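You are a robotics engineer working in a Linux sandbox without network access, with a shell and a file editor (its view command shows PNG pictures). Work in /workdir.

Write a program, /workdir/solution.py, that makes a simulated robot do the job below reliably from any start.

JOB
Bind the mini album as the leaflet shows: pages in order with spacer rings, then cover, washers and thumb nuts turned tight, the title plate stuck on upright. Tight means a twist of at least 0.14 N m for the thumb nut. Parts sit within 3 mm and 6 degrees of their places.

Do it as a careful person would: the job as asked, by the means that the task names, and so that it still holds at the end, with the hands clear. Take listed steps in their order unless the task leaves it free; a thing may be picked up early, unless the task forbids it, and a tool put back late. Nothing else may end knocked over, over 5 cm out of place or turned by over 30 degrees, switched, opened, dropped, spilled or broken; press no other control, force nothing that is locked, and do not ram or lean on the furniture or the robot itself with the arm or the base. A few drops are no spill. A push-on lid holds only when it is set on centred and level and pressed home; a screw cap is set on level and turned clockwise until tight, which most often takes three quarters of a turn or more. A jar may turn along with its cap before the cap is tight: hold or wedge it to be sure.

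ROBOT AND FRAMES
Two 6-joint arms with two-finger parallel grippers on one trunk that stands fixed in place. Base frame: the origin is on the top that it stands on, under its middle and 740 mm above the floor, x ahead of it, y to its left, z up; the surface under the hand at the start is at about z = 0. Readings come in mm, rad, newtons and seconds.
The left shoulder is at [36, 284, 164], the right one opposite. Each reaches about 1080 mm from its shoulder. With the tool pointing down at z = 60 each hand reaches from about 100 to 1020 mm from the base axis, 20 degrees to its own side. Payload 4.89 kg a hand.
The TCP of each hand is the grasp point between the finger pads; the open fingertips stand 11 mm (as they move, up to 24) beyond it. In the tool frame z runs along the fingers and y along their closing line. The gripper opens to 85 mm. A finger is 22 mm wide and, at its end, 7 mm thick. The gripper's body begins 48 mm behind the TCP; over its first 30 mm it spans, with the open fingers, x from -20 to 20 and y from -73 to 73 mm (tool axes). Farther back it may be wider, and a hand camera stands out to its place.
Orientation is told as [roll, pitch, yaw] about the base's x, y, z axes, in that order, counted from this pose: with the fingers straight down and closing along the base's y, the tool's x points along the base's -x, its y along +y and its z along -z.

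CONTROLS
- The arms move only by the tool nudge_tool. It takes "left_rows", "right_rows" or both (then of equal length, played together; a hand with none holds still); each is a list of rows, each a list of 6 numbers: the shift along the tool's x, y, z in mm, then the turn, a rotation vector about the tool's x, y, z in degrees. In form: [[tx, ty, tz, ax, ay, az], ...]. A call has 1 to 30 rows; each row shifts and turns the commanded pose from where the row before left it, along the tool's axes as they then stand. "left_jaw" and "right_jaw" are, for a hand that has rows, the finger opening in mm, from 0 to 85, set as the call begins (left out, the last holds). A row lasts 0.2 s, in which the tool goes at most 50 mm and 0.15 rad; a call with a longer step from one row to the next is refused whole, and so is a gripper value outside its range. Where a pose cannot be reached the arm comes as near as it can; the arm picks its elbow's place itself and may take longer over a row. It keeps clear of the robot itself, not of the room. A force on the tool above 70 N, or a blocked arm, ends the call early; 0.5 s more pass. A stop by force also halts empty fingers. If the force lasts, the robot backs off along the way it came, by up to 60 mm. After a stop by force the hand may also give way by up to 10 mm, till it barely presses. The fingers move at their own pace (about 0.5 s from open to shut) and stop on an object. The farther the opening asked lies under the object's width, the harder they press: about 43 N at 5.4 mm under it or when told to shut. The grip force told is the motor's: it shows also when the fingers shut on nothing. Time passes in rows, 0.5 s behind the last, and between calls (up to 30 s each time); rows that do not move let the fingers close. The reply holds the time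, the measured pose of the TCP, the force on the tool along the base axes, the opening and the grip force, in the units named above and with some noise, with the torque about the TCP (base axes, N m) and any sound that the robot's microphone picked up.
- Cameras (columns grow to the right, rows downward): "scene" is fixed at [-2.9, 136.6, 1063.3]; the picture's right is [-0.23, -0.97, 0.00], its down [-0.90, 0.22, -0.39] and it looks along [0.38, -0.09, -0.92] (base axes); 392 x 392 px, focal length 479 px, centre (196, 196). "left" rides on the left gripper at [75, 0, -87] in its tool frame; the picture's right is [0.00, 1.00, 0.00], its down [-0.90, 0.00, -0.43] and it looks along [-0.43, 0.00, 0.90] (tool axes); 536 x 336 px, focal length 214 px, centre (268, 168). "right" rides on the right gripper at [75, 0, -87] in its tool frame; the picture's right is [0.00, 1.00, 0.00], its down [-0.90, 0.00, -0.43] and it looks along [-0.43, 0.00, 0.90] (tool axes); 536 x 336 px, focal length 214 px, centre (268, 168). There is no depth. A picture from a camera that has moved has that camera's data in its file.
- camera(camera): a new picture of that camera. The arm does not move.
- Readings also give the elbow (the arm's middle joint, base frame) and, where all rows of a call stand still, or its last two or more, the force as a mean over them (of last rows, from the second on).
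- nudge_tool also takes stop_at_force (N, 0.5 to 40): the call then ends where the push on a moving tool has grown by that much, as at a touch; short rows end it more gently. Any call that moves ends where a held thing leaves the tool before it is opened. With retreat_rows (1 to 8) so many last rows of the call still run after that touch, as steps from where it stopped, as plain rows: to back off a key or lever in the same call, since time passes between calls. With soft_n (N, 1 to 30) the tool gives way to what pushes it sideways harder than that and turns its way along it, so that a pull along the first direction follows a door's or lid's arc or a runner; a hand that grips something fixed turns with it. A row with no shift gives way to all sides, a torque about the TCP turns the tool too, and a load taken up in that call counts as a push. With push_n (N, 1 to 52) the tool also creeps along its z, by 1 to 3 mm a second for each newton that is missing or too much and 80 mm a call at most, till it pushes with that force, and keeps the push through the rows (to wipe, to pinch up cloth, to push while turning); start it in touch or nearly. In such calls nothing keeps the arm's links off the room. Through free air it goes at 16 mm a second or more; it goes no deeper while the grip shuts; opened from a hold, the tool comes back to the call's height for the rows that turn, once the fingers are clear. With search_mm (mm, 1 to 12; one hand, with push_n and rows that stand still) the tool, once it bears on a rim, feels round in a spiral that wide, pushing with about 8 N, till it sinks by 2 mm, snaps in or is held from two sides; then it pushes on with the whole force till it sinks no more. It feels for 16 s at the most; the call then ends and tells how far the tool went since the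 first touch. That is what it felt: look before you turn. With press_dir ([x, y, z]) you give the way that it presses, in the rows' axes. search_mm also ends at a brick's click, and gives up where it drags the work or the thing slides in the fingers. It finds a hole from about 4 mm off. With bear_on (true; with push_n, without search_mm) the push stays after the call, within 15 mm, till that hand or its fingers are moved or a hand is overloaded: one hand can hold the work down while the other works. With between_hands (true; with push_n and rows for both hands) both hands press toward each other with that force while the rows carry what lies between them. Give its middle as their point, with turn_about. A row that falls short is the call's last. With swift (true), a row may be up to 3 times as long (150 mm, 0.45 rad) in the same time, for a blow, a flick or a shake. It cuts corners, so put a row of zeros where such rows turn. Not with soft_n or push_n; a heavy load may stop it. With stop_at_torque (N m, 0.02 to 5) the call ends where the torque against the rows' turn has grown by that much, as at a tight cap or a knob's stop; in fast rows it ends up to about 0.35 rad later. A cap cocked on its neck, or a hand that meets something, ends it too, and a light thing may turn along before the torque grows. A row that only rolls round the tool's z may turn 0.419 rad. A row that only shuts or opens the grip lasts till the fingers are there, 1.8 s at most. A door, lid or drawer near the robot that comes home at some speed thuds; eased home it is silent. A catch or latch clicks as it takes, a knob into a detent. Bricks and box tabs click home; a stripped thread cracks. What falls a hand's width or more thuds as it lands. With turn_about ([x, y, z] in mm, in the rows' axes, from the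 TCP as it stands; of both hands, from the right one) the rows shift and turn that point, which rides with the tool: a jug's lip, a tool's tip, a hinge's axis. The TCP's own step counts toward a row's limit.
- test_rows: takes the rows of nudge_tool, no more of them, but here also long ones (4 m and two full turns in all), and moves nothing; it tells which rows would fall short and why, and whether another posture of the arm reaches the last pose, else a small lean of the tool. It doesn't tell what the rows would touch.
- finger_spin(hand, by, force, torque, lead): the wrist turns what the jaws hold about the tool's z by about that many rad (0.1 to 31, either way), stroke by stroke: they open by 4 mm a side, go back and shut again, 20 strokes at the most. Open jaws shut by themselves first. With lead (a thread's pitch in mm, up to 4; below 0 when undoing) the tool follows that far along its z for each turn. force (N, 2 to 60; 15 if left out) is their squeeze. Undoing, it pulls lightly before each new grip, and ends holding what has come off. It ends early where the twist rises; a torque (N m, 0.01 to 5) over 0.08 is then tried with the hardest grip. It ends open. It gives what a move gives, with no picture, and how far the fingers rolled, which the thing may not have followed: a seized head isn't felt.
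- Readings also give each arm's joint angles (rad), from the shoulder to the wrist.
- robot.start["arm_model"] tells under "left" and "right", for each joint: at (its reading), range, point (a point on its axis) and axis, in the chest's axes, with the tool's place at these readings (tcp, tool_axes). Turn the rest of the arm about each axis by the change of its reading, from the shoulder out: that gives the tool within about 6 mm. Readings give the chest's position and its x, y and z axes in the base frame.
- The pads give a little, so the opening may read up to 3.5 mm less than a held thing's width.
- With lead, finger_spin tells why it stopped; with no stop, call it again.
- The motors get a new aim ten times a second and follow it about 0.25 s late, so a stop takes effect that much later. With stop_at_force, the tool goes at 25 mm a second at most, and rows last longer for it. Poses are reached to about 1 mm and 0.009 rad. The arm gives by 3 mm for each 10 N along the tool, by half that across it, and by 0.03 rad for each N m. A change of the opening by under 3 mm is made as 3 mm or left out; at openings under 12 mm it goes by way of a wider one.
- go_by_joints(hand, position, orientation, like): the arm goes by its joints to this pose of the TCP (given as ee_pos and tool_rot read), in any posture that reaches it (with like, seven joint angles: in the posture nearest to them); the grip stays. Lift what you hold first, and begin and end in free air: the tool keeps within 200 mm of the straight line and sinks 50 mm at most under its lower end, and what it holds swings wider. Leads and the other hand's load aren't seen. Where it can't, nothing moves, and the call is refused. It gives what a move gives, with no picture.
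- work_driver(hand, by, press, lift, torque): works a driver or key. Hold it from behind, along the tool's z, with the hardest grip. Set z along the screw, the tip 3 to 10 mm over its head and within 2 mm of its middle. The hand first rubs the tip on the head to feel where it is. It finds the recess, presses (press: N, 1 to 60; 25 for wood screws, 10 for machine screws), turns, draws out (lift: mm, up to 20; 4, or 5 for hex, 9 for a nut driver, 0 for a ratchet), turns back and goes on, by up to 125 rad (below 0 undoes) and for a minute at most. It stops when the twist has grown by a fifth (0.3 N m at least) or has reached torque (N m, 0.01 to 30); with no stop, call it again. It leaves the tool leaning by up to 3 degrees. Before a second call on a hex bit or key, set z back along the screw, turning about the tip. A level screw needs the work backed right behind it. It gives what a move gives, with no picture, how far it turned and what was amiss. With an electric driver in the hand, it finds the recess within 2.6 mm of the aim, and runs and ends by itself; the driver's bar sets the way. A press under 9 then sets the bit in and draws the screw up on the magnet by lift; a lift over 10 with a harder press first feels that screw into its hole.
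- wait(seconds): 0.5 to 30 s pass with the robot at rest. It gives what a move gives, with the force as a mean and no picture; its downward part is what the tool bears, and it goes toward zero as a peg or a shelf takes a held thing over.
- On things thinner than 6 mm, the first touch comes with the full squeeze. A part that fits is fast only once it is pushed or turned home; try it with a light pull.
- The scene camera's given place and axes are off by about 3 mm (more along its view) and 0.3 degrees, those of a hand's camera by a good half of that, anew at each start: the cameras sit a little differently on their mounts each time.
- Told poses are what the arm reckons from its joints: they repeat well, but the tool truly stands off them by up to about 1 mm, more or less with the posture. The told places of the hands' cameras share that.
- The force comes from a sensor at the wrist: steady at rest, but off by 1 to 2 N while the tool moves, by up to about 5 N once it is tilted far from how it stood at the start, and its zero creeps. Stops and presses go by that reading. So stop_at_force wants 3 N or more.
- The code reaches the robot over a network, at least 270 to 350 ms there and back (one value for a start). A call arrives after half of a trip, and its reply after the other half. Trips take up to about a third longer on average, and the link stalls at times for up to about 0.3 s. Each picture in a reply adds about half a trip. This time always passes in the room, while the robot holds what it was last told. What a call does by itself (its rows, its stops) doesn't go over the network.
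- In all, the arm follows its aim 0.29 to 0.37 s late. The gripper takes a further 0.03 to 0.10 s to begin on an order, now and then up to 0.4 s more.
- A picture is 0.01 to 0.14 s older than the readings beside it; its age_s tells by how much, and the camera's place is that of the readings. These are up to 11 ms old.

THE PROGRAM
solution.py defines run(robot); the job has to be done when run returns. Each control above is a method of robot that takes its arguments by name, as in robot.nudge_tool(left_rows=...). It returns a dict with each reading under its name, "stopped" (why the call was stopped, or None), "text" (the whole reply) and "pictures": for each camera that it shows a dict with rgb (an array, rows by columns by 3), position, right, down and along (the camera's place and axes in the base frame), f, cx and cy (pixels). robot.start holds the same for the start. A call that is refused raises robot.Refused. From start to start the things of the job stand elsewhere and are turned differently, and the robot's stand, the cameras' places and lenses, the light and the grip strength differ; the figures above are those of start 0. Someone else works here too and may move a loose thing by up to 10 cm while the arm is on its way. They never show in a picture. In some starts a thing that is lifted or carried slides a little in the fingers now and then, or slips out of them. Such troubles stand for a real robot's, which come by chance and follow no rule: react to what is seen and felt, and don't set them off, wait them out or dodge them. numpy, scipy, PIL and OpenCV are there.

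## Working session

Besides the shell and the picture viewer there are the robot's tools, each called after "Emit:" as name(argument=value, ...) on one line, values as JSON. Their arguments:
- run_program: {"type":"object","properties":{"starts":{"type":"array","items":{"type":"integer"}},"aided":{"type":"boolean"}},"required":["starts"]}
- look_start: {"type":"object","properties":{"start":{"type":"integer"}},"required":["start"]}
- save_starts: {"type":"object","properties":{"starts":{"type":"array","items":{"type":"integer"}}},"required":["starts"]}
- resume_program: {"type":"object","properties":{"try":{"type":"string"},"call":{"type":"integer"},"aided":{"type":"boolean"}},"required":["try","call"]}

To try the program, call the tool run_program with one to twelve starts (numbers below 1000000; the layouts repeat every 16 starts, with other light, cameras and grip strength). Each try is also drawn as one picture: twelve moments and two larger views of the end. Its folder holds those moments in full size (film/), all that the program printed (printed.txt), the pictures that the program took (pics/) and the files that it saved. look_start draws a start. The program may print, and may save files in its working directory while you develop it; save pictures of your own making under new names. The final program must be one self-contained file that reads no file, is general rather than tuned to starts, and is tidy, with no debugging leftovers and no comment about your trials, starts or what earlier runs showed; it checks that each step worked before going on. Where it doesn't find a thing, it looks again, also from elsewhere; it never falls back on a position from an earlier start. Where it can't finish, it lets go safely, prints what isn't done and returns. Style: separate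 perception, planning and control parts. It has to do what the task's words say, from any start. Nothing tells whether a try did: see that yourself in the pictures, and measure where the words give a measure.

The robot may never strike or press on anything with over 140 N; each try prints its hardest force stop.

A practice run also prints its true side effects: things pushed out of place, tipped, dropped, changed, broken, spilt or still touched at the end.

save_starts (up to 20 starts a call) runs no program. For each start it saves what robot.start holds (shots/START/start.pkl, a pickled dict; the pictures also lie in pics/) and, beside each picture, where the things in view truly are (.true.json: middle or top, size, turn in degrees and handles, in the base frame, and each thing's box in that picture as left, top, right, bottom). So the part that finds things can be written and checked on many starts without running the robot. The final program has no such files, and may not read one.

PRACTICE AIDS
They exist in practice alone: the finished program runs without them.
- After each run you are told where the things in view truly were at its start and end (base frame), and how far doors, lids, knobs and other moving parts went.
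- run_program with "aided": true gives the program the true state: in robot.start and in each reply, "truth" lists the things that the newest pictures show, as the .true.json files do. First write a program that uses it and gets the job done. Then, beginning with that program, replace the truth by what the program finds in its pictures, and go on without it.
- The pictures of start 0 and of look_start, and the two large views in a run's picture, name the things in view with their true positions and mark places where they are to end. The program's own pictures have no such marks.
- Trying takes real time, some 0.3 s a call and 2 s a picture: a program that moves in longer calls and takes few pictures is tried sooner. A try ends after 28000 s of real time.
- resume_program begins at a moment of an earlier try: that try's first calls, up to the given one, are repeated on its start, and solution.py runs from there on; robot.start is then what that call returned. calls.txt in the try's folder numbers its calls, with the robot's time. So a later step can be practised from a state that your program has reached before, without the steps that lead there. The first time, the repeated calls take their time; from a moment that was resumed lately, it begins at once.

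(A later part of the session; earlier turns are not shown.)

```bash
cd /workdir && sed -n 1,420p src/c_perception.py
```

```text
# ======================================================================================
# Perception: views and the camera's mount
# ======================================================================================

COLOURS = {"wood": (0.25, 0.40), "orange": (0.72, 0.94), "green": (-0.14, 0.85), "yellow": (0.21, 0.99),
           "purple": (0.44, -0.52), "dark": (0.18, 0.04), "cream": (0.11, 0.25)}     # log(R/G), log(G/B)


@dataclass
class Calibration:
    """How a hand camera's told pose relates to the arm's readings and to where it truly sits."""
    shift: np.ndarray = field(default_factory=lambda: np.zeros(3))
    mount: Pose = field(default_factory=Pose)
    done: bool = False


class View:
    """One picture of a hand camera, with the geometry to measure in it."""

    def __init__(self, picture, tcp, jaw, calibration):
        self.rgb = np.ascontiguousarray(picture["rgb"], np.uint8)
        self.tone = self.rgb.astype(np.float32)
        self.f = picture["f"]
        self.centre = np.array([picture["cx"], picture["cy"]]) - 0.5
        self.told = Pose(picture["position"], np.column_stack([picture[k] for k in ("right", "down", "along")]))
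        self.tcp, self.jaw, self.calibration = np.array(tcp, float), jaw, calibration

    @property
    def camera(self):
        return self.told @ self.calibration.mount + self.calibration.shift

    @property
    def tool(self):
        return self.told @ CAMERA_ON_TOOL.inv() + self.calibration.shift

    def project(self, points):
        local = self.camera.inv()(points)
        return self.centre + self.f * local[..., :2] / np.maximum(local[..., 2:], 1e-3)

    def rays(self, pixels):
        """Unit directions through pixels, in the camera's own axes."""
        return unit(np.column_stack([(pixels - self.centre) / self.f, np.ones(len(pixels))]))

    def free(self):
        """Mask of the pixels that the hand itself doesn't cover."""
        mask = np.full(self.rgb.shape[:2], 255, np.uint8)
        for side in (-1, 1):
            rims = [[(x, side * y, z) for x in (-half, half) for y in (inner, outer)]
                    for z, half, inner, outer in finger_sections(self.jaw)]
            for a, b in zip(rims, rims[1:]):
                corners = np.clip(self.project(self.tool(a + b)), -4000, 4000)
                cv2.fillConvexPoly(mask, cv2.convexHull(np.int32(corners.round())), 0)
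        mask[PALM_ROW:] = 0
        return cv2.erode(mask, np.ones((3, 3), np.uint8), borderValue=0)

    def shows(self, point):
        column, row = self.project(point).round().astype(int)
        return 0 <= row < self.free.shape[0] and 0 <= column < self.free.shape[1] and self.free[row, column] > 0

    def on_plane(self, pixels, z):
        """Where the rays through pixels meet a level plane."""
        camera = self.camera
        rays = self.rays(np.asarray(pixels, float)) @ camera.R.T
        return camera.p + rays * ((z - camera.p[2]) / np.minimum(rays[:, 2], -1e-3))[:, None]

    def colours(self):
        """Number of the nearest entry of COLOURS for each pixel."""
        red, green, blue = np.moveaxis(np.log(cv2.GaussianBlur(self.tone, None, 0.8) + 12), 2, 0)
        gaps = np.array([(red - green - a) ** 2 + (green - blue - b) ** 2 for a, b in COLOURS.values()])
        is_dim = green < np.median(green[self.free > 0]) - 0.1
        gaps[list(COLOURS).index("dark")] += ~is_dim
        gaps[list(COLOURS).index("cream")] += is_dim
        return gaps.argmin(0)

    def sample(self, image, pixels, how=cv2.INTER_LINEAR):
        return cv2.remap(image, np.float32(pixels), None, how)


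def match_views(views):
    """Feature matches between all pairs of views, as (view numbers, rays) for either end."""
    sift = cv2.SIFT_create(contrastThreshold=0.015, enable_precise_upscale=True)
    found = []
    for view in views:
        grey = cv2.cvtColor(view.rgb, cv2.COLOR_RGB2GRAY)
        grey = np.uint8(np.clip(grey * (120.0 / max(np.median(grey), 20)), 0, 255))
        keys, looks = sift.detectAndCompute(grey, cv2.erode(view.free, np.ones((11, 11), np.uint8)))
        found.append((view.rays(np.array([k.pt for k in keys]).reshape(-1, 2)), looks))
    matches = []
    for i, j in itertools.combinations(range(len(views)), 2):
        (rays_i, looks_i), (rays_j, looks_j) = found[i], found[j]
        if min(len(rays_i), len(rays_j)) > 5:
            matches += [(i, j, *rays_i[a.queryIdx], *rays_j[a.trainIdx])
                        for a, b in cv2.BFMatcher().knnMatch(looks_i, looks_j, k=2) if a.distance < 0.7 * b.distance]
    matches = np.array(matches).reshape(-1, 8)
    return (matches[:, 0].astype(int), matches[:, 2:5]), (matches[:, 1].astype(int), matches[:, 5:8])


def crossing(o1, d1, o2, d2):
    """For pairs of rays: their gap, the sine of their angle, and how far along each they pass one another."""
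    normal = np.cross(d1, d2)
    sine = np.linalg.norm(normal, axis=1) + 1e-9
    range1, range2 = [(np.cross(o2 - o1, d) * normal).sum(1) / sine ** 2 for d in (d2, d1)]
    return ((o2 - o1) * normal).sum(1) / sine, sine, range1, range2


def calibrate(views):
    """Find the camera's mount that makes matched rays meet; tells whether that worked."""
    ends = match_views(views)
    places, axes = np.array([v.told.p for v in views]), np.array([v.told.R for v in views])

    def misses(x, keep):
        (o1, d1), (o2, d2) = [(places[n[keep]] + axes[n[keep]] @ x[:3],
                               np.einsum("nij,nj->ni", axes[n[keep]], rays[keep] @ spin(x[3:]).T)) for n, rays in ends]
        gap, sine, range1, range2 = crossing(o1, d1, o2, d2)
        pixels = gap / (np.hypot(range1, range2) + 1) * views[0].f
        return pixels, sine, np.minimum(range1, range2), o1[:, 2] + d1[:, 2] * range1

    x = np.zeros(6)
    for limit in (5.0, 1.0):
        pixels, sine, distance, height = misses(x, slice(None))
        keep = (abs(pixels) < limit) & (sine > 0.15) & (distance > 80) & (height > -15) & (height < 280)
        if keep.sum() < 150:
            return False
        x = least_squares(lambda y: np.r_[misses(y, keep)[0], y[:3] / 12, y[3:] / 0.02], x,
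                          loss="cauchy", f_scale=limit / 5, x_scale=[1, 1, 1, 0.004, 0.004, 0.004]).x
    calibration = views[0].calibration
    calibration.shift = calibration.shift + np.mean([v.tcp - v.tool.p for v in views], axis=0)
    calibration.mount, calibration.done = Pose(x[:3], spin(x[3:])), True
    return True


# ======================================================================================
# Perception: fitting a part's edges to pictures
# ======================================================================================

FAINT_EDGE = 0.025      # relative change per pixel below which an edge counts as grain


@dataclass(eq=False)
class Sighting:
    """A part's measured pose, and the share of each edge group that the pictures bear out."""
    kind: Kind
    pose: Pose
    shares: dict = field(default_factory=dict)
    seen: float = 0.0           # how much of the part lay in view, summed over the pictures

    @property
    def middle(self):
        return self.pose((0, 0, self.kind.size[2] / 2))

    @property
    def is_level(self):
        return self.pose.tilt < 1

    @property
    def heights(self):
        """Heights of its lowest and its highest point."""
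        reach = abs(self.pose.R[2]) * self.kind.size / 2
        reach = reach[2] + (math.hypot(*reach[:2]) if self.kind.is_round else reach[:2].sum())
        return self.middle[2] - reach, self.middle[2] + reach

    def top_at(self, point):
        """Height of its upper face at a point over it."""
        x, y, _ = self.pose.inv()(point)
        tops = [c for middle, a, b, c in self.kind.boxes if abs(x - middle) < a / 2 + 2 and abs(y) < b / 2 + 2]
        return self.pose((x, y, max(tops)))[2] if tops else self.heights[1]

    @property
    def holes(self):
        """Where a page's or the cover's holes are."""
        return [self.pose((-self.kind.seat_x, y, self.kind.rise / 2)) for y in (-POST_Y, POST_Y) if self.kind in SHEETS]

    @property
    def rim(self):
        """Points along its outline."""
        edges = np.concatenate(self.kind.edges)
        return self.pose(edges["point"][np.isin(edges["group"], ("outline", "rim", "label"))][::3])

    def levelling(self, pivot, share=1.0):
        """The motion that turns it about a point till it lies level, or a share of the way."""
        R = spin(unit(np.cross(self.pose.R[:, 2], (0, 0, 1))) * math.radians(self.pose.tilt) * share)
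        return Pose(pivot - R @ pivot, R)

    @property
    def fallen(self):
        """How it lies after falling over on its back, if it leans that way."""
        if self.kind.is_round or self.pose.tilt > 90:
            return self
        return Sighting(self.kind, self.levelling(self.rim[self.rim[:, 2].argmin()]) @ self.pose)

    @property
    def score(self):
        return float(np.mean(list(self.shares.values()))) if self.shares else 0.0


def measure_edges(view, kind, pose, span, skip):
    """Search across each of a part's edge samples for the picture's edge.

    Returns for the samples in view: their groups, the offsets (px), the edge strengths and how
    each offset changes with a small shift and turn of the part in its own axes; then their share.
    """
    placed = view.camera.inv() @ pose
    edges = kind.edges_seen_from(placed.inv().p)
    local = placed(edges["point"])
    depth = np.maximum(local[:, 2:], 1.0)
    pixels = view.centre + view.f * local[:, :2] / depth
    slopes = view.f / depth[:, None] * (placed.R.T[None, :, :2] - placed.R[2][None, :, None] * (local / depth)[:, None, :2])
    along = unit(np.einsum("ni,nij->nj", edges["tangent"], slopes))
    across = along[:, ::-1] * [1, -1]
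    across *= np.sign(np.einsum("ni,nij,nj->n", edges["normal"], slopes, across))[:, None]

    steps = np.arange(-math.ceil(2 * span) - 2, math.ceil(2 * span) + 3) / 2
    line = pixels[:, None] + steps[:, None] * across[:, None]
    free = view.sample(view.free, line, cv2.INTER_NEAREST) > 0
    inside = free[:, abs(steps) <= 1.5].all(1) & (edges["group"] != skip)
    left, middle, right = (view.sample(view.tone, line + s * along[:, None], cv2.INTER_CUBIC) for s in (-0.8, 0, 0.8))
    profile = (left + middle + right) / 3
    fall = profile[:, :-2] - profile[:, 2:]
    change, sideways = np.linalg.norm(fall, axis=2), np.linalg.norm(left - right, axis=2)[:, 1:-1] / 1.6
    strength = change / (np.linalg.norm(profile.mean(1), axis=1)[:, None] + 30)
    strength *= (edges["contrast"][:, None] * fall.sum(2) >= 0) & free[:, 1:-1]

    before, here, after = strength[:, :-2], strength[:, 1:-1], strength[:, 2:]
    merit = here * (here >= before) * (here > after) / (1 + (steps[2:-2] / span) ** 2)
    pick = np.arange(len(edges)), merit.argmax(1)
    bend = np.maximum(2 * here[pick] - before[pick] - after[pick], 1e-6)
    offsets = steps[2:-2][pick[1]] + np.clip((after[pick] - before[pick]) / bend, -1, 1) / 4
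    is_edge = (merit[pick] > 0) & (sideways < 0.7 * change)[:, 1:-1][pick]
    pull = np.einsum("nij,nj->ni", slopes, across)
    jacobian = np.hstack([pull, np.cross(edges["point"], pull)])
    return edges["group"][inside], offsets[inside], (here[pick] * is_edge)[inside], jacobian[inside], [inside.mean()]


def fit(kind, guess, views, slack, spans=(4, 3, 2, 2), skip=""):
    """Refine a part's pose; slack says how far it may be off along and about its own axes."""
    stiffness = 1 / np.maximum(np.r_[slack[:3], np.radians(slack[3:])], 1e-5) ** 2
    pose = guess
    if not views:
        return Sighting(kind, guess)
    for span in (*spans, 2.5):
        groups, offsets, strengths, jacobian, in_view = map(
            np.concatenate, zip(*[measure_edges(view, kind, pose, span, skip) for view in views]))
        if len(groups) < 8:
            return Sighting(kind, guess)
        moved = guess.inv() @ pose
        moved = np.r_[moved.p, spin_vector(moved.R)]
        trust = np.clip(strengths / (3 * FAINT_EDGE), 0, 1) ** 2
        step = np.zeros(6)
        for scale in (span, span / 2, span / 3, span / 4):
            weights = trust / (1 + ((offsets - jacobian @ step) / scale) ** 2) ** 2
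            step = np.linalg.solve((jacobian.T * weights) @ jacobian + np.diag(stiffness),
                                   (jacobian.T * weights) @ offsets - stiffness * moved)
        pose = pose @ Pose(step[:3], spin(step[3:]))
    tolerance = 0.8 + kind.waviness * np.linalg.norm(jacobian[:, :3], axis=1)
    agrees = (abs(offsets - jacobian @ step) < tolerance) & (strengths > FAINT_EDGE)
    shares = {str(g): float(agrees[groups == g].mean()) for g in set(groups) if (groups == g).sum() >= 6}
    return Sighting(kind, pose, shares, in_view.sum())


# ======================================================================================
# Perception: finding things
# ======================================================================================

def is_coloured(view, names):
    return np.float32(np.isin(view.colours, [list(COLOURS).index(name) for name in names.split()]) & (view.free > 0))


def closed(mask, width):
    return cv2.morphologyEx(mask, cv2.MORPH_CLOSE, np.ones((width, width), np.uint8))


def blobs(view, mask, size, top, leeway):
    """Places and headings of the patches in a mask that have about a size at a height."""
    for contour in cv2.findContours(mask, cv2.RETR_LIST, cv2.CHAIN_APPROX_SIMPLE)[0]:
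        if cv2.contourArea(cv2.convexHull(contour)) < 30:
            continue
        (x, y), (a, b), angle = cv2.minAreaRect(np.float32(view.on_plane(contour[:, 0], top)[:, :2]))
        if abs(min(a, b) / size[0] - 0.97) < 0.33 + leeway and abs(max(a, b) / size[1] - 0.97) < 0.23 + leeway:
            yield np.array([x, y, top]), wrap(angle + (90 if a > b else 0), 180)


def starry(view):
    """Mask of what is dark and strewn with golden stars, which tell the cover from shadows."""
    red, dark = view.tone[..., 0], closed(np.uint8(is_coloured(view, "dark")), 9)
    stars = (red > 6 - 1.25 * closed(-red, 7)) & (red > view.tone[..., 2] + 8) & (cv2.erode(dark, None) > 0)
    return cv2.dilate(closed(np.uint8(stars), 15), None, iterations=2) & dark


def colour_blobs(view, kind, top, leeway=0.0):
    """Places and headings of patches that have a kind's colour and size, or show the cover's stars or the plate's title."""
    mask = closed(np.uint8(is_coloured(view, kind.colour)), 3 if kind in (PLATE, NUT) else 1)
    found = [(place, yaw * (not kind.is_round)) for place, yaw in blobs(view, mask, kind.size, top, leeway)]
    if kind is COVER:
        found += blobs(view, starry(view), kind.size, top, leeway)
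    if kind is PLATE:
        red = view.tone[..., 0]
        strokes = (red < 0.88 * closed(red, 5)) & (cv2.erode(closed(mask, 5), np.ones((3, 3), np.uint8)) > 0)
        found += blobs(view, closed(np.uint8(strokes), 5), TITLE_SIZE, top, leeway)
    return found


def quadrangles(view, kind):
    """The eye, and the rays to the corners in turn, for each large patch that looks like a sheet's face."""
    mask = starry(view) if kind is COVER else closed(np.uint8(is_coloured(view, kind.colour)), 3)
    without_posts = cv2.morphologyEx(mask, cv2.MORPH_OPEN, np.ones((5, 5), np.uint8))
    hulls = [cv2.convexHull(contour) for patches in (mask, without_posts)
             for contour in cv2.findContours(patches, cv2.RETR_EXTERNAL, cv2.CHAIN_APPROX_SIMPLE)[0]]
    return [(view.camera.p, view.rays(cv2.approxPolyN(hull, 4).reshape(4, 2)) @ view.camera.R.T)
            for hull in hulls if len(hull) > 4 and cv2.contourArea(hull) > 500]


def corner_poses(kind, views):
    """Poses of a sheet, leaning any way, at which its corners as seen in two views meet; the best first."""
    quads, ranked = [quad for view in views for quad in quadrangles(view, kind)], []
    for ((eye1, rays1), (eye2, rays2)), i, j in itertools.product(itertools.combinations(quads, 2), range(2), range(4)):
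        rays1, rays2 = np.roll(rays1, i, 0), np.roll(rays2, j, 0)
        gap, sine, along, _ = crossing(eye1, rays1, eye2, rays2)
        corners = eye1 + rays1 * along[:, None]
        sides = np.roll(corners, -1, 0) - corners
        error = np.r_[gap, np.linalg.norm(sides, axis=1) - np.tile(kind.size[:2], 2)]
        if sine.min() > 0.15 and along.min() > 0 and abs(error).max() < 18:
            y, z = unit(sides[1] - sides[3]), unit(np.cross(sides[0] - sides[2], sides[1] - sides[3]))
            z *= np.sign(z @ (eye1 - corners[0]))
            ranked.append((error @ error, Pose(corners.mean(0) - 2 * z, np.column_stack([np.cross(y, z), y, z]))))
    return [pose for _, pose in sorted(ranked, key=first)]


def plan_view(view, image, middle, half, z, how=cv2.INTER_LINEAR):
    """An image of a view, redrawn as a level square seen from above: x by columns, y by rows, 1 mm each."""
    camera = view.camera.inv()
    lens = np.array([[view.f, 0, view.centre[0]], [0, view.f, view.centre[1]], [0, 0, 1]])
    warp = lens @ np.column_stack([camera.R[:, 0], camera.R[:, 1], camera((middle[0] - half, middle[1] - half, z))])
    return cv2.warpPerspective(image, warp, (2 * half, 2 * half), flags=how | cv2.WARP_INVERSE_MAP)


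def peaks(response, floor, view, middle, half, z):
    """Places of a plan's local maxima that the view doesn't see at too flat an angle."""
    rows, columns = np.nonzero((response > floor) & (response == cv2.dilate(response, np.ones((11, 11), np.uint8))))
    points = np.column_stack([middle[0] - half + columns, middle[1] - half + rows, np.full(len(rows), z)])
    return points[np.linalg.norm((points - view.camera.p)[:, :2], axis=1) < 1.6 * (view.camera.p[2] - z)]


def dark_holes(view, middle, half, z):
    """Places where a small dark spot lies in a wood or brass coloured face."""
    light = np.log(np.maximum(plan_view(view, view.tone[..., :2].mean(2), middle, half, z, cv2.INTER_CUBIC), 0) + 12)
    light = cv2.GaussianBlur(light, None, 0.9)
    face = plan_view(view, is_coloured(view, "wood yellow cream"), middle, half, z)
    around = [np.roll(light, (round(5.2 * math.sin(a)), round(5.2 * math.cos(a))), (0, 1))
              for a in np.arange(8) * np.pi / 4]
    return peaks((np.min(around, axis=0) - light) * (cv2.blur(face, (13, 13)) > 0.7), 0.09, view, middle, half, z)


def best_views(views, point, count=5):
    """The views that show a point from nearest by."""
    return sorted((v for v in views if v.shows(point)), key=lambda v: np.linalg.norm(v.camera.p - point))[:count]


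def find_board(views):
    """The board's pose, found from the back cover that is fixed on it; None if it isn't seen."""
    guesses = [flat(p - (0, 0, BACK.size[2]), yaw) @ BACK_ON_BOARD.inv()
               for view in views for p, yaw in colour_blobs(view, BACK, BOARD.size[2] + BACK.size[2])]
    fits = [fit(BOARD, guess, views, (10, 10, 0, 0, 0, 3), spans=(9, 6, 4, 2)) for guess in guesses]
    best = max(fits, key=lambda s: s.score * min(s.seen, 0.4), default=None)
    return best.pose if best and best.score > 0.6 and best.seen > 0.25 else None


def refine_board(board, views):
    """The board's heading from its long edges, and its place from the crisper outline of the back cover."""
    board = fit(BOARD, board, views, (10, 10, 0, 0, 0, 3)).pose
    back = fit(BACK, board @ BACK_ON_BOARD, best_views(views, board.p, 8), (3, 3, 0, 0, 0, 0))
    return back.pose @ BACK_ON_BOARD.inv()


def surface_height(board, point):
    """Height of the board or of the table under a point."""
    x, y, _ = board.inv()(point)
    return board.p[2] + BOARD.size[2] * (abs(x) < BOARD.size[0] / 2 and abs(y) < BOARD.size[1] / 2)


def behind_leaflet(board, view, point):
    """Whether the leaflet, with its drawings of the parts, is what a view shows at a point."""
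    eye, far = board.inv()([view.camera.p, point])
    ahead = [(p[0] - LEAFLET_FOOT) * LEAFLET_HEIGHT - p[2] * LEAFLET_RUN for p in (eye, far)]
    if ahead[0] >= 0 or ahead[1] <= 0:
        return False
    return abs((eye + (far - eye) * ahead[0] / (ahead[0] - ahead[1]))[1]) < LEAFLET_HALF_WIDTH + 3


def plate_bands(plate, views):
    """Mean light along a plate's length in bands that lie 0.5 mm apart, from 16 mm below its middle to 16 above."""
    grid = np.stack(np.meshgrid(np.arange(-16, 16.1, 0.5), np.arange(-21, 21.1, 0.5), [PLATE.size[2]], indexing="ij"), -1)
    return sum(view.sample(view.tone, view.project(plate(grid[:, :, 0]))).mean((1, 2)) for view in views)


def is_upright(plate, views):
    """Whether the title reads upright in the plate's frame: its tall letters leave the top band lighter."""
    light = plate_bands(plate, views)
    return light[35:40].mean() > light[25:30].mean()


def fills_frame(plate, views):
    """Whether a light label lies in the frame on the dark cover, whose edges alone look much the same."""
    light = plate_bands(plate, views)
    return light[18:47].mean() > 1.4 * light[:4].mean()


def turned_upright(part, views):
    """A part's sighting with a plate's ends told apart by its title."""
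    if part.kind is PLATE and not is_upright(part.pose, views):
        part.pose = part.pose @ flat((0, 0, 0), 180)
    return part


def headings(kind, yaw):
    """The headings to try for a part whose long edges run along a direction."""
    return [yaw] if kind.is_round or kind is PLATE else [yaw, yaw + 180]
```

```bash
cd /workdir && sed -n 420,640p src/c_perception.py
```

```text
    return [yaw] if kind.is_round or kind is PLATE else [yaw, yaw + 180]


def best_of(sightings):
    return max(sightings, key=operator.attrgetter("score"))


def fit_flat_part(kind, yaw, place, floor, views):
    """Best fit of a part that lies on the floor or on a pedestal, either way round, or else leans there."""
    slack = (6, 6, 4, 0, 0, 0 if kind.is_round else 8)
    level = best_of(fit(kind, flat((*place[:2], floor + lift), heading), views, slack, spans=(6, 4, 3, 2))
                    for lift in (PEDESTAL, 0) for heading in headings(kind, yaw))
    if 0.5 < level.score < 0.85 and len(views) > 1:
        leaning = fit_stray(kind, leaning_poses(kind, yaw, level.middle), views)
        if leaning.score > max(level.score + 0.08, 0.75):
            return leaning
    return turned_upright(level, views)


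def turned_over(kind, pose):
    return pose @ Pose((0, 0, kind.size[2]), turn("x", 180))


def fit_lying_disc(place, floor, views):
    """Best fit of a ring or a nut that lies on one of its faces with its hole at a place."""
    pose = flat((*place[:2], floor))
    return best_of(fit(kind, guess, views, (3, 3, 3, 0, 0, 0))
                   for kind, guess in ((RING, pose), (NUT, pose), (NUT, turned_over(NUT, pose))))


def attitudes(kind, yaw):
    """The ways to try that a part may lean."""
    if not kind.is_round:
        return [turn("z", heading) @ turn("x", along) @ turn("y", across)
                for heading in headings(kind, yaw) for along in range(-45, 46, 15) for across in range(-80, 81, 20)]
    tilts = {RING: (45, 90), NUT: (45, 90, 135, 180), WASHER: (18, 45)}[kind]
    return [np.eye(3)] + [turn("z", toward) @ turn("y", tilt) @ turn("z", -toward)
                          for tilt in tilts for toward in range(0, 360, 40 if tilt == 90 else 60)]


def leaning_poses(kind, yaw, place):
    """The poses to try for a part whose middle, or a ring's hole, is near a place."""
    return [Pose(place, R) @ Pose((0, 0, -{RING: 8, NUT: 7, PLATE: 6}.get(kind, 3))) for R in attitudes(kind, yaw)]


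def fit_stray(kind, guesses, views):
    """Best fit of a part that may lean any way."""
    swivel, spans = (0, (5, 3)) if kind.is_round else (8, (9, 6, 4))
    fits = [fit(kind, guess, views, (5, 5, 5, 25, 25, swivel), spans) for guess in guesses]
    best = best_of(fit(kind, s.pose, views, (3, 3, 3, 15, 15, swivel)) for s in sorted(fits, key=lambda s: -s.score)[:4])
    if kind.tilt(best.pose) < (10 if kind.is_round else 2.5):
        level = flat(best.middle - (0, 0, kind.size[2] / 2), best.pose.yaw)
        best = fit(kind, level, views, (3, 3, 3, 0, 0, swivel))
    elif kind.tilt(best.pose) < best.pose.tilt:
        best.pose = turned_over(kind, best.pose)
    return turned_upright(best, views)


def fit_face_down(kind, holes, views):
    """Best fit of a page or cover that shows its back, with its two holes at some places."""
    middle, fits = np.mean(holes, axis=0), []
    for along in (unit(holes[0] - holes[1]), unit(holes[1] - holes[0])):
        outward = unit(np.cross(along, (0, 0, 1)))
        upright = np.column_stack([outward, along, np.cross(outward, along)])
        fits += [fit(kind, Pose(middle, upright @ turn("y", tilt)) @ Pose((kind.seat_x, 0, 0)), views, (4, 4, 4, 4, 20, 4), (7, 5, 3))
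                 for tilt in range(105, 256, 25)]
    return fit(kind, best_of(fits).pose, views, (3, 3, 3, 5, 10, 4))


def shows_back(sheet, views):
    """Whether a sheet has the colour of bare card all over, and not that of a face with its photo."""
    spots = sheet.pose([(x, y, 0) for x in (-15, -5, 5, 12) for y in range(-50, 51, 10)])
    return np.mean([is_coloured(view, "wood")[tuple(view.project(spot).round().astype(int)[::-1])]
                    for view in views for spot in spots if view.shows(spot)]) > 0.6


def fit_again(part, views, spans=(4, 3, 2, 2)):
    """A part's pose measured anew near where it was seen; two views also tell which way up a lying nut is."""
    kind, lean = part.kind, 10 * (1 < part.pose.tilt < 179)
    guesses = [part.pose] + [turned_over(kind, part.pose)] * (kind is NUT and not lean and len(views) > 1)
    return best_of(fit(kind, guess, views, (4, 4, 1 + lean / 5, lean, lean, 4 * (not kind.is_round)), spans)
                   for guess in guesses)


def fit_in_hand(kind, hold, view):
    """Where a held part sits in the tool's frame, given about where it should."""
    part = fit(kind, view.tool @ hold, [view], (2, 2, 0, 0, 0, 0 if kind.is_round else 0.5), spans=(5, 3, 2, 2))
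    part.pose = view.tool.inv() @ part.pose
    return part


def covers(sighting, point, margin=2.0):
    """Whether a point lies over a part's footprint."""
    x, y, _ = flat(sighting.middle, sighting.pose.yaw).inv()(point)
    size = sighting.kind.size
    if sighting.kind.is_round:
        return math.hypot(x, y) < size[0] / 2 + margin
    return abs(x) < size[0] / 2 + margin and abs(y) < size[1] / 2 + margin


def is_sure(sighting, least=0.6):
    return sighting.score > least and sighting.seen > 0.6 and min(sighting.shares.values()) > least - 0.2


def clusters(points, reach=5.0):
    """Middles and sizes of the groups that points form, the largest first."""
    groups = []
    for near in sorted(np.linalg.norm(points[:, None] - points, axis=2) < reach, key=lambda row: -row.sum()):
        middle = points[near].mean(0)
        if all(np.linalg.norm(middle - other) > reach for other, _ in groups):
            groups.append((middle, near.sum()))
    return groups


class Search:
    """A search for loose parts in some views of a square around a point, apart from the known things."""

    def __init__(self, views, board, middle, half, known):
        self.views, self.board, self.middle, self.half = views, board, middle, half
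        self.known, self.found = list(known), []
        self.top = board.p[2] + BOARD.size[2]

    def witnesses(self, point, count=5):
        return best_views([v for v in self.views if not behind_leaflet(self.board, v, point)], point, count)

    def is_new(self, point, may_lie_on_top=False):
        return max(abs(point[:2] - self.middle[:2])) < self.half and not any(
            covers(s, point) and not (may_lie_on_top and point[2] > s.top_at(point) + 0.5) for s in self.known + self.found)

    def accept(self, sightings, least, may_lie_on_top=False):
        for sighting in sorted(sightings, key=lambda s: -s.score):
            if is_sure(sighting, least) and self.is_new(sighting.middle, may_lie_on_top):
                self.found.append(sighting)

    def fits(self, fit_part, places):
        return [fit_part(p, surface_height(self.board, p), self.witnesses(p))
                for p in places if self.is_new(p) and self.witnesses(p)]

    def marks(self, kind, z, leeway=0.0):
        """Eyes, spots on a level plane and headings of what looks like a kind's colour, or a ring's hole."""
        for view in self.views:
            spots = (colour_blobs(view, kind, z, leeway) if kind.colour else
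                     [(spot, 0.0) for spot in dark_holes(view, self.middle, self.half + 20, z)])
            yield from ((view.camera.p, spot, yaw) for spot, yaw in spots
                        if not behind_leaflet(self.board, view, spot - (0, 0, z)))

    def find_flat_parts(self, kind):
        for _, spot, yaw in self.marks(kind, self.top + PEDESTAL / 2 + kind.rise):
            self.accept(self.fits(functools.partial(fit_flat_part, kind, yaw), [spot]), 0.55)

    def find_lying_discs(self):
        holes = [eye + (spot - eye) * (surface_height(self.board, spot) + 9 - eye[2]) / (spot - eye)[2]
                 for eye, spot, _ in self.marks(RING, self.top + 5) if self.is_new(spot)]
        places = [place for place, votes in clusters(np.reshape(holes, (-1, 3)))[:80] if len(self.witnesses(place)) <= 3 * votes]
        self.accept(self.fits(fit_lying_disc, places), 0.6)

    def is_explained(self, eye, spot):
        """Whether a line of sight meets the middle or a hole of a known part."""
        marks = np.array([mark for s in self.known + self.found for mark in (s.pose((0, 0, s.kind.size[2])), *s.holes)])
        return np.linalg.norm(np.cross(marks - eye, unit(spot - eye)), axis=1).min() < 4.5

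    def stray_marks(self, *kinds):
        return [mark for kind in kinds for mark in self.marks(kind, self.top + 10, leeway=0.35) if not self.is_explained(*mark[:2])]

    def meeting_points(self, marks, reach):
        """New places where the rays to marks meet, the likeliest first."""
        eyes, spots = np.reshape([mark[:2] for mark in marks], (-1, 2, 3)).transpose(1, 0, 2)
        rays, (i, j) = unit(spots - eyes), np.triu_indices(len(marks), 1)
        gap, sine, along, _ = crossing(eyes[i], rays[i], eyes[j], rays[j])
        points = eyes[i] + rays[i] * along[:, None]
        points = points[(abs(gap) < 0.4 * reach) & (sine > 0.15) & (points[:, 2] > 0) & (points[:, 2] < STUD_TOP + 25)]
        groups = sorted(clusters(points, reach), key=lambda group: group[0][2] / 8 - group[1])
        return [p for p, _ in groups if self.is_new(p, True) and len(self.witnesses(p)) > 1]

    def find_strays(self, kind):
        """Parts that lean, stand on their rim or lie on other things."""
        marks = self.stray_marks(NUT, RING) if kind is NUT else self.stray_marks(kind)
        places = self.meeting_points(marks, 5.0)[:40] if kind.is_round else self.meeting_points(marks, 12.0)[:8]
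        fits = [fit_stray(kind, leaning_poses(kind, min(marks, key=lambda m: apart(m[1], p))[2], p), self.witnesses(p))
                for p in places]
        self.accept([s for s in fits if s.heights[0] > surface_height(self.board, s.middle) - 6],
                    0.78 if kind is PLATE else 0.6, True)

    def find_by_corners(self, kind):
        """Sheets that show their faces, however steeply they lean."""
        poses = [pose for pose in corner_poses(kind, self.views)
                 if self.is_new(pose.p + (0, 0, 8), True) and self.witnesses(pose.p)][:5]
        if poses:
            guesses = [pose @ flat((0, 0, 0), yaw) for pose in poses for yaw in (0, 180)]
            guesses += leaning_poses(kind, poses[0].yaw, poses[0].p + (0, 0, 4))
            facing = sorted(self.witnesses(poses[0].p, 9), key=lambda v: unit(poses[0].p - v.camera.p) @ poses[0].R[:, 2])
            self.accept([fit_stray(kind, guesses, facing[:4])], 0.65, True)

    def find_face_down(self, kind):
        """Sheets that show their backs, by their pairs of holes."""
        holes = self.meeting_points(self.stray_marks(RING), 5.0)[:40]
        pairs = [(a, b) for n, b in enumerate(holes) for a in holes[:n] if abs(np.linalg.norm(a - b) - 2 * POST_Y) < 4]
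        for pair in pairs[:12]:
            views = self.witnesses(np.mean(pair, axis=0))
            sheet = fit_face_down(kind, pair, views)
            if is_sure(sheet, 0.8) and shows_back(sheet, views):
                self.accept([sheet], 0.8, True)

    def run(self, kinds, strays):
        """The parts of some kinds that lie as they were laid out, or else the strays."""
        for kind in kinds:
            if strays and kind in SHEETS:
                for find in (self.find_by_corners, self.find_face_down, self.find_strays):
                    if not any(s.kind is kind for s in self.found):
                        find(kind)
            elif strays:
                self.find_strays(kind)
            elif not isinstance(kind, Cylinder):
                self.find_flat_parts(kind)
        if not strays and (RING in kinds or NUT in kinds):
            self.find_lying_discs()
        return self.found
```

```bash
cd /workdir && cat src/f_job.py
```

```text
# ======================================================================================
# The job
# ======================================================================================

ATTEMPTS = 9


class Unfinished(Exception):
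    """The job can't be taken any further."""


def insist(action, *arguments):
    """Do something, and once more if a mishap cuts it short."""
    try:
        action(*arguments)
    except Mishap as mishap:
        print(f"Trying again, as {mishap}")
        action(*arguments)


class Job:
    """Works through the leaflet with one arm at a time, while the other waits out of the way."""

    def __init__(self, robot):
        self.arm, self.other = Arm(robot, "left"), Arm(robot, "right")
        self.other_swing = 0
        self.sheet, *self.to_do = leaflet_steps()       # the uppermost flat part, and what is to come
        self.nuts = [step for step in self.to_do if step.kind is NUT]
        self.layout = self.album = self.grasp = None
        self.is_offered = False                         # whether the part at hand has been brought to its seat

    def run(self):
        insist(self.find_workplace)
        while self.to_do:
            step = self.to_do[0]
            self.bind(step)
            self.layout.bound.append(Sighting(step.kind, self.album @ step.seat))
            if step is self.nuts[-1]:
                insist(self.check_nuts)
            print(f"bound: {self.to_do.pop(0)}")

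    # -- the two arms

    def route_to(self, goal):
        return self.layout.route(self.arm.aim, goal, self.grasp.travel_height if self.grasp else TRAVEL_HEIGHT)

    def travel(self, goal, jaw=None):
        self.arm.move(*self.route_to(goal), jaw=jaw)

    def can_reach(self, *path):
        has_room = not self.layout or all(self.layout.has_room_for_arm(self.arm.side, pose) for pose in path)
        return has_room and self.arm.can_reach(*path)

    def climb(self):
        """Go up to where the way home is free, veering away from the trunk if that hems the arm in."""
        start = self.arm.aim
        for veer in (0, 25, 50, 80):
            above = (start + unit(start.p * (1, 1, 0)) * veer).at_height(max(start.p[2], TRAVEL_HEIGHT))
            if self.can_reach(above, *self.layout.route(above, self.layout.home)):
                self.arm.move(above)
                return

    def swing_other(self, swing):
        if swing != self.other_swing:
            self.travel(self.layout.home)
            self.other.move(park_pose(self.other.side, swing))
            self.other_swing = swing

    def use_arm(self, side):
        if side != self.arm.side:
            self.swing_other(0)
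            self.travel(self.layout.home)
            self.arm.move(park_pose(self.arm.side))
            self.arm, self.other = self.other, self.arm
            self.arm.move(self.layout.home + (40, 0, 80))
            if not self.arm.calibration.done:
                calibrate(self.look_from(survey_poses(self.layout.board, ALBUM_ORBIT)))
            self.measure_album()

    # -- looking

    def look_from(self, poses):
        """Pictures from those of some poses high over the work that the arm can reach."""
        views = []
        for pose in poses:
            way_back = [self.layout.home] if self.layout else []
            for path in ([pose], way_back + [pose])[:1 + len(way_back)]:
                if self.can_reach(*path, *way_back):
                    self.arm.move(*path, jaw=85)
                    views.append(self.arm.look())
                    break
        return views

    def find_workplace(self):
        self.other.rise(400)
        self.other.move(park_pose(self.other.side))
        self.arm.rise(320)
        views, board = [], None
        for pose in OVERVIEWS:
            if board is None:
                views += self.look_from([pose])
                board = find_board(views)
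        if board is None:
            raise Unfinished("the board with the back cover isn't to be seen")
        views += self.look_from(survey_poses(board, SURVEY))
        if not calibrate(views):
            views += self.look_from(survey_poses(board, SECOND_SURVEY))
            calibrate(views)
        self.layout = Layout(refine_board(board, views))
        self.album = self.layout.bound[0].pose @ self.sheet.seat.inv()
        self.take_stock(views, self.layout.board.p, 450)
        self.layout.note_pedestals()
        self.arm.move(self.layout.home)
        self.measure_album()

    def missing_kinds(self):
        """Kinds of which fewer parts are known than are still to be bound."""
        return [kind for kind in LOOSE_KINDS
                if sum(p.kind is kind for p in self.layout.loose) < sum(s.kind is kind for s in self.to_do)]

    def take_stock(self, views, middle, half):
        """Add the missing parts that some views show around a point to the layout."""
        layout = self.layout
        for strays in (False, True):
            found = Search(views, layout.board, middle, half, layout.bound + layout.loose).run(self.missing_kinds(), strays)
            for part in sorted(found, key=lambda p: -p.score - 0.2 * (surface_height(layout.board, p.middle) > 0)):
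                if part.kind in self.missing_kinds() and (not strays or layout.is_plausible(part)):
                    layout.loose.append(part)

    def search(self, poses, middle, half):
        self.swing_other(0)
        self.travel(self.layout.home)
        views = self.look_from(poses)
        self.arm.move(self.layout.home)
        self.take_stock(views, middle, half)

    def search_near(self, place):
        self.search(search_poses(self.layout, place), place, 180)

    def search_everywhere(self, views):
        self.use_arm("left")
        self.search(survey_poses(self.layout.board, views), self.layout.board.p, 480)

    def look_for(self, kind):
        """The loose parts of a kind: first those that lie on other things, then the surest and nearest."""
        for views in (None, SURVEY, SECOND_SURVEY):
            if views:
                self.search_everywhere(views)
            parts = [p for p in self.layout.loose if p.kind is kind]
            if parts:
                return sorted(parts, key=lambda p: (not self.layout.is_in_the_way(p), not p.is_level, p.score < 0.7,
                                                    apart(p.middle, self.album.p)))
        raise Unfinished(f"no loose {kind.name} is to be seen")

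    def view_album(self):
        views = []
        for pose in sorted(album_poses(self.album, self.sheet.seat.p[2]), key=lambda p: apart(p.p, self.arm.aim.p)):
            self.travel(pose, jaw=70)
            views.append(self.arm.look())
        return views

    def fit_seated(self, step, views):
        """A part's sighting at its seat, or None if it isn't seen there."""
        seat = self.album.at_height(0) @ step.seat
        part = fit(step.kind, seat, views, (2, 2, 1, 0, 0, 2 * (not step.kind.is_round)), skip="hole")
        is_there = (is_sure(part, 0.5) and np.linalg.norm(part.pose.p - seat.p) < 2.5
                    and abs(wrap(part.pose.yaw - seat.yaw)) < 4)
        return part if is_there else None

    def measure_album(self, views=None):
        """Measure where the posts stand from the uppermost flat part."""
        views, guess = views or self.view_album(), self.album.at_height(0) @ self.sheet.seat
        fits = [fit(self.sheet.kind, guess, views, (5, 5, 1, 0, 0, 3), spans, skip="hole") for spans in ((4, 3, 2, 2), (9, 6, 4, 2))]
        sheet = max(fits, key=lambda s: s.score)
        if is_sure(sheet, 0.55):
            self.album = sheet.pose @ self.sheet.seat.inv()

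    def is_bound(self, step):
        views = self.view_album()
        if step.kind.is_round or step.kind is PLATE:
            self.measure_album(views)
        part = self.fit_seated(step, views)
        if not part:
            views = self.look_from([look_pose(self.album(step.seat.p), 190, yaw) for yaw in (-50, 50)])
            part = self.fit_seated(step, views)
        if part and not step.kind.is_round and step.kind is not PLATE:
            self.sheet = step
        self.measure_album(views)
        return bool(part) and (step.kind is not PLATE or (fills_frame(part.pose, views) and is_upright(part.pose, views)))

    # -- fetching

    def reachable_grasp(self, grasps, step):
        """The first grasp that the working arm can look at, reach and bring to the album, with its look poses."""
        for grasp in grasps:
            over_album = (self.album @ step.seat @ grasp.hold.inv()).at_height(TRAVEL_HEIGHT)
            goal = over_album if grasp.suits_album else self.layout.home
            for is_cramped in (False, True):
                far, near = grasp.look_poses(is_cramped)
                if crowding([far], grasp.opening, self.layout.fixtures) < 3 + 10 * is_cramped and self.can_reach(
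                        *self.route_to(far), near, grasp.pose, *self.layout.route(grasp.pose, goal, grasp.travel_height)):
                    return grasp, is_cramped
        return None

    def grasps_to_try(self, part):
        """The grasps for a part, or none when it is time to push it elsewhere."""
        is_stubborn = self.layout.balks(part) % 3 == 2 and not self.layout.is_on_pedestal(part)
        return [] if is_stubborn else self.layout.untried_first(plan_grasps(self.layout, part), part)

    def choose_grasp(self, step):
        """Choose a part, an arm and a grasp, and bring that arm into play."""
        parts = self.look_for(step.kind)
        plans = functools.lru_cache(self.grasps_to_try)
        for side, swing in itertools.product(("left", "right"), (0, 45)) if any(map(plans, parts)) else ():
            self.use_arm(side)
            self.swing_other(swing)
            for part in parts:
                choice = self.reachable_grasp(plans(part), step)
                if choice:
                    return choice
        self.layout.loose.remove(parts[0])
        self.push_free(parts[0])
        raise Mishap("neither hand could get at it")

    def push_free(self, part):
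        """Push a part that can't be grasped out of its nook, and see where it has come to lie."""
        strokes = self.layout.untried_first(plan_shoves(self.layout, part), part) if hook(part, self.album) is None else []
        self.layout.balked.append(part.middle)
        for side in (self.arm.side, self.other.side) if strokes else ():
            self.use_arm(side)
            for start, end in strokes:
                if self.can_reach(*self.route_to(start), end, *self.layout.route(end, self.layout.home)):
                    self.travel(start.at_height(max(part.heights[1] + 30, start.p[2])), jaw=0)
                    shove(self.arm, start, end)
                    self.search_near(end.p)
                    return

    def look_closely(self, grasp, is_cramped):
        """Measure a part anew from two poses on the way down to it.

        One that fits the first picture alone has been moved in between, unless a search finds it
        in the same place: then it is only hidden from nearby.
        """
        first_seen, views = grasp.part, []
        for n, (spans, least) in enumerate((((7, 5, 3, 2), 0.6), ((4, 3, 2, 2), 0.74))):
            pose = grasp.look_poses(is_cramped)[n]
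            above = pose.at_height(max(pose.p[2], TRAVEL_HEIGHT - 15))
            self.arm.move(*([above, pose] if n else self.route_to(pose)), jaw=grasp.opening)
            views.append(self.arm.look())
            part = fit_again(grasp.part, views, spans)
            if is_sure(part, least if grasp.is_square else 0.45) and apart(part.middle, first_seen.middle) < 6:
                grasp.part = part
            elif not (n and grasp.part.score > 0.8 and self.layout.doubts(first_seen)):
                self.layout.doubted.append(first_seen.middle)
                self.search_near(first_seen.middle)
                raise Mishap("it isn't where it was seen")

    def fetch(self, step):
        """Look closely at a part, pick it up and keep the grasp."""
        grasp, is_cramped = self.choose_grasp(step)
        self.layout.loose.remove(grasp.part)
        self.look_closely(grasp, is_cramped)
        if not grasp.part.is_level:
            grasp = next((g for g in plan_grasps(self.layout, grasp.part) if abs(g.yaw - grasp.yaw) < 30
                          and (g.lean, g.width) == (grasp.lean, grasp.width) and abs(g.shift - grasp.shift) < 12), grasp)
        if apart(self.arm.aim.p, grasp.backed_off(35).p) > 12:
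            self.travel(grasp.backed_off(35))
        self.grasp = grasp
        take(self.arm, grasp)
        freeing = plan_freeing(grasp, self.album)
        if freeing:
            self.arm.move(*freeing, step=3.0)

    def set_down(self):
        """Lay the held part down."""
        grasp, kind = self.grasp, self.grasp.part.kind
        for pose in plan_set_downs(self.layout, grasp):
            above, behind = pose + (0, 0, 20), pose @ Pose((0, 0, -BACKING_OFF - 15))
            if self.can_reach(*self.route_to(above), pose, behind, *self.layout.route(behind, self.layout.home)):
                self.travel(above)
                self.arm.lower(pose.p[2] - (0.5 if kind is PLATE else 3), step=0.8)
                self.arm.move(self.arm.aim + (0, 0, 0.5))
                let_go(self.arm, grasp.width)
                return
        raise Unfinished(f"there is no place to set down the {kind.name}")

    def is_holding(self):
        """Whether the part is still in the fingers; the opening doesn't tell for the lightly gripped plate."""
        if not self.grasp or not is_gripping(self.arm, self.grasp.width, self.grasp.leeway):
            return False
        return (self.grasp.part.kind is not PLATE or self.arm.grip_force(3) > 0.6
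                or fit_in_hand(PLATE, self.grasp.hold, self.arm.look()).score > 0.65)

    def recover(self, step):
        """Get the hand free after a mishap; tells whether the part could be settled on its seat, or else finds it."""
        was_taken = bool(self.grasp)
        if was_taken:
            self.layout.balked.append(self.grasp.part.middle)
        self.arm.set_jaw(None)
        if self.is_holding():
            self.set_down()
            self.is_offered = False
        elif was_taken:
            let_go(self.arm, self.grasp.width)
        self.grasp, last_place = None, self.arm.aim.p
        self.climb()
        if self.is_offered and self.settles(step):
            return True
        if was_taken or self.is_offered:
            self.search_near(last_place)
            if step.kind in self.missing_kinds():
                if not self.is_offered and apart(last_place, self.album(step.seat.p)) < 30 and self.settles(step):
                    return True
                self.search_everywhere(SURVEY)
        self.measure_album()
        self.is_offered = False
        return False

    # -- binding

    def checked_hold(self):
        """Where the part sits in the fingers by a new picture."""
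        kind, hold = self.grasp.part.kind, self.grasp.hold
        part = fit_in_hand(kind, hold, self.arm.look())
        if not self.is_holding() or part.score < 0.4 or np.linalg.norm(part.pose.p - hold.p) > 1.8:
            raise Mishap("it has shifted in the fingers")
        return part.pose

    def put_on(self, step):
        """Carry the held part to the album and let it go on its seat."""
        arm, kind, seat = self.arm, step.kind, self.album @ step.seat
        self.travel((seat @ self.grasp.hold.inv()).at_height(TRAVEL_HEIGHT))
        seated = seat @ self.checked_hold().inv()
        rise = seated.p[2] - step.seat.p[2]
        self.is_offered = True
        if kind is PLATE:
            arm.move(seated + (0, 0, 4))
            arm.lower(seated.p[2] - 0.7)
        else:
            arm.move(seated.at_height(STUD_TOP + rise + 2.5))
            ledges = [STUD_TOP + rise, SHAFT_TOP + rise]
            if kind is NUT:
                slide_on(arm, kind, ledges[:1], THREAD_START + rise)
            else:       # under a washer the fingertips reach the cover first, and it drops the rest of the way
                slide_on(arm, kind, ledges, seated.p[2] - kind.grip_tips * (kind is WASHER))
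        check_grip(arm, kind)
        self.grasp = None
        if kind is NUT:
            self.screw_down(step)
        let_go(arm, kind.grip_width)
        if kind is PLATE:
            self.stick_on(step)

    def nut_pose(self, step):
        return tool(self.album(step.seat.p + (0, 0, NUT.grip_tips + tip_length(NUT.grip_width))), self.album.yaw)

    def screw_down(self, step):
        pose = self.nut_pose(step)
        for _ in range(7):
            if self.arm.spin(THREAD_PITCH, pose + (0, 0, 2.5)) and tighten(self.arm, pose):
                return
        raise Unfinished(f"the {step} doesn't turn tight")

    def check_nuts(self):
        """Try both nuts again, since drawing one tight can slacken the other."""
        for step in self.nuts:
            self.travel(self.nut_pose(step), jaw=NUT.grip_width + JAW_ROOM)
            if not tighten(self.arm, self.nut_pose(step)):
                self.screw_down(step)

    def stick_on(self, step):
        self.arm.set_jaw(0)
        insist(press_on, self.arm, self.album(step.seat.p + (0, 0, PLATE.size[2])), self.album.yaw)

    def settle(self, step):
        """Finish the work on a part that was let go at its seat, in case it is there."""
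        if step.kind is PLATE:
            self.travel(self.arm.aim.at_height(TRAVEL_HEIGHT))
            self.stick_on(step)
        elif step.kind is NUT:
            self.travel(self.nut_pose(step) + (0, 0, 4), jaw=NUT.grip_width + JAW_ROOM)
            self.arm.set_jaw(NUT.grip_width - 8)
            if is_gripping(self.arm, NUT.grip_width):
                self.screw_down(step)
            let_go(self.arm, NUT.grip_width)
        else:
            for y in (step.seat.p[1],) if step.kind.is_round else (POST_Y, -POST_Y):
                pose = tool(self.album((0, y, step.seat.p[2] + step.kind.rise + tip_length(ASTRIDE))), self.album.yaw)
                self.travel(pose.at_height(TRAVEL_HEIGHT), jaw=ASTRIDE)
                rub_down(self.arm, pose)

    def settles(self, step):
        with contextlib.suppress(Mishap):
            self.settle(step)
        return self.is_bound(step)

    def bind(self, step):
        """Bring a part to its seat and see that it is there, mending mishaps on the way."""
        self.is_offered = False
        for attempt in range(ATTEMPTS):
            try:
                if attempt and self.recover(step):
                    return
                self.fetch(step)
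                if not self.grasp.suits_album:
                    raise Mishap("it has to be laid down and taken anew")
                self.put_on(step)
                if self.is_bound(step):
                    return
                raise Mishap("it isn't seen on its seat")
            except Mishap as mishap:
                print(f"{step}: {mishap}")
        raise Unfinished(f"the {step} couldn't be bound")

    def withdraw(self):
        """Let go of whatever is held and take the hand clear of the work."""
        if self.layout:
            if self.is_holding():
                self.set_down()
            self.travel(self.layout.home + (0, 0, 100), jaw=60)


def run(robot):
    job = Job(robot)
    for stage in (job.run, job.withdraw):
        try:
            stage()
        except (Unfinished, Mishap, robot.Refused) as reason:
            print(f"Stopped: {reason}")
    print("Not done: " + "; ".join(map(str, job.to_do)) if job.to_do else "The album is bound.")
```

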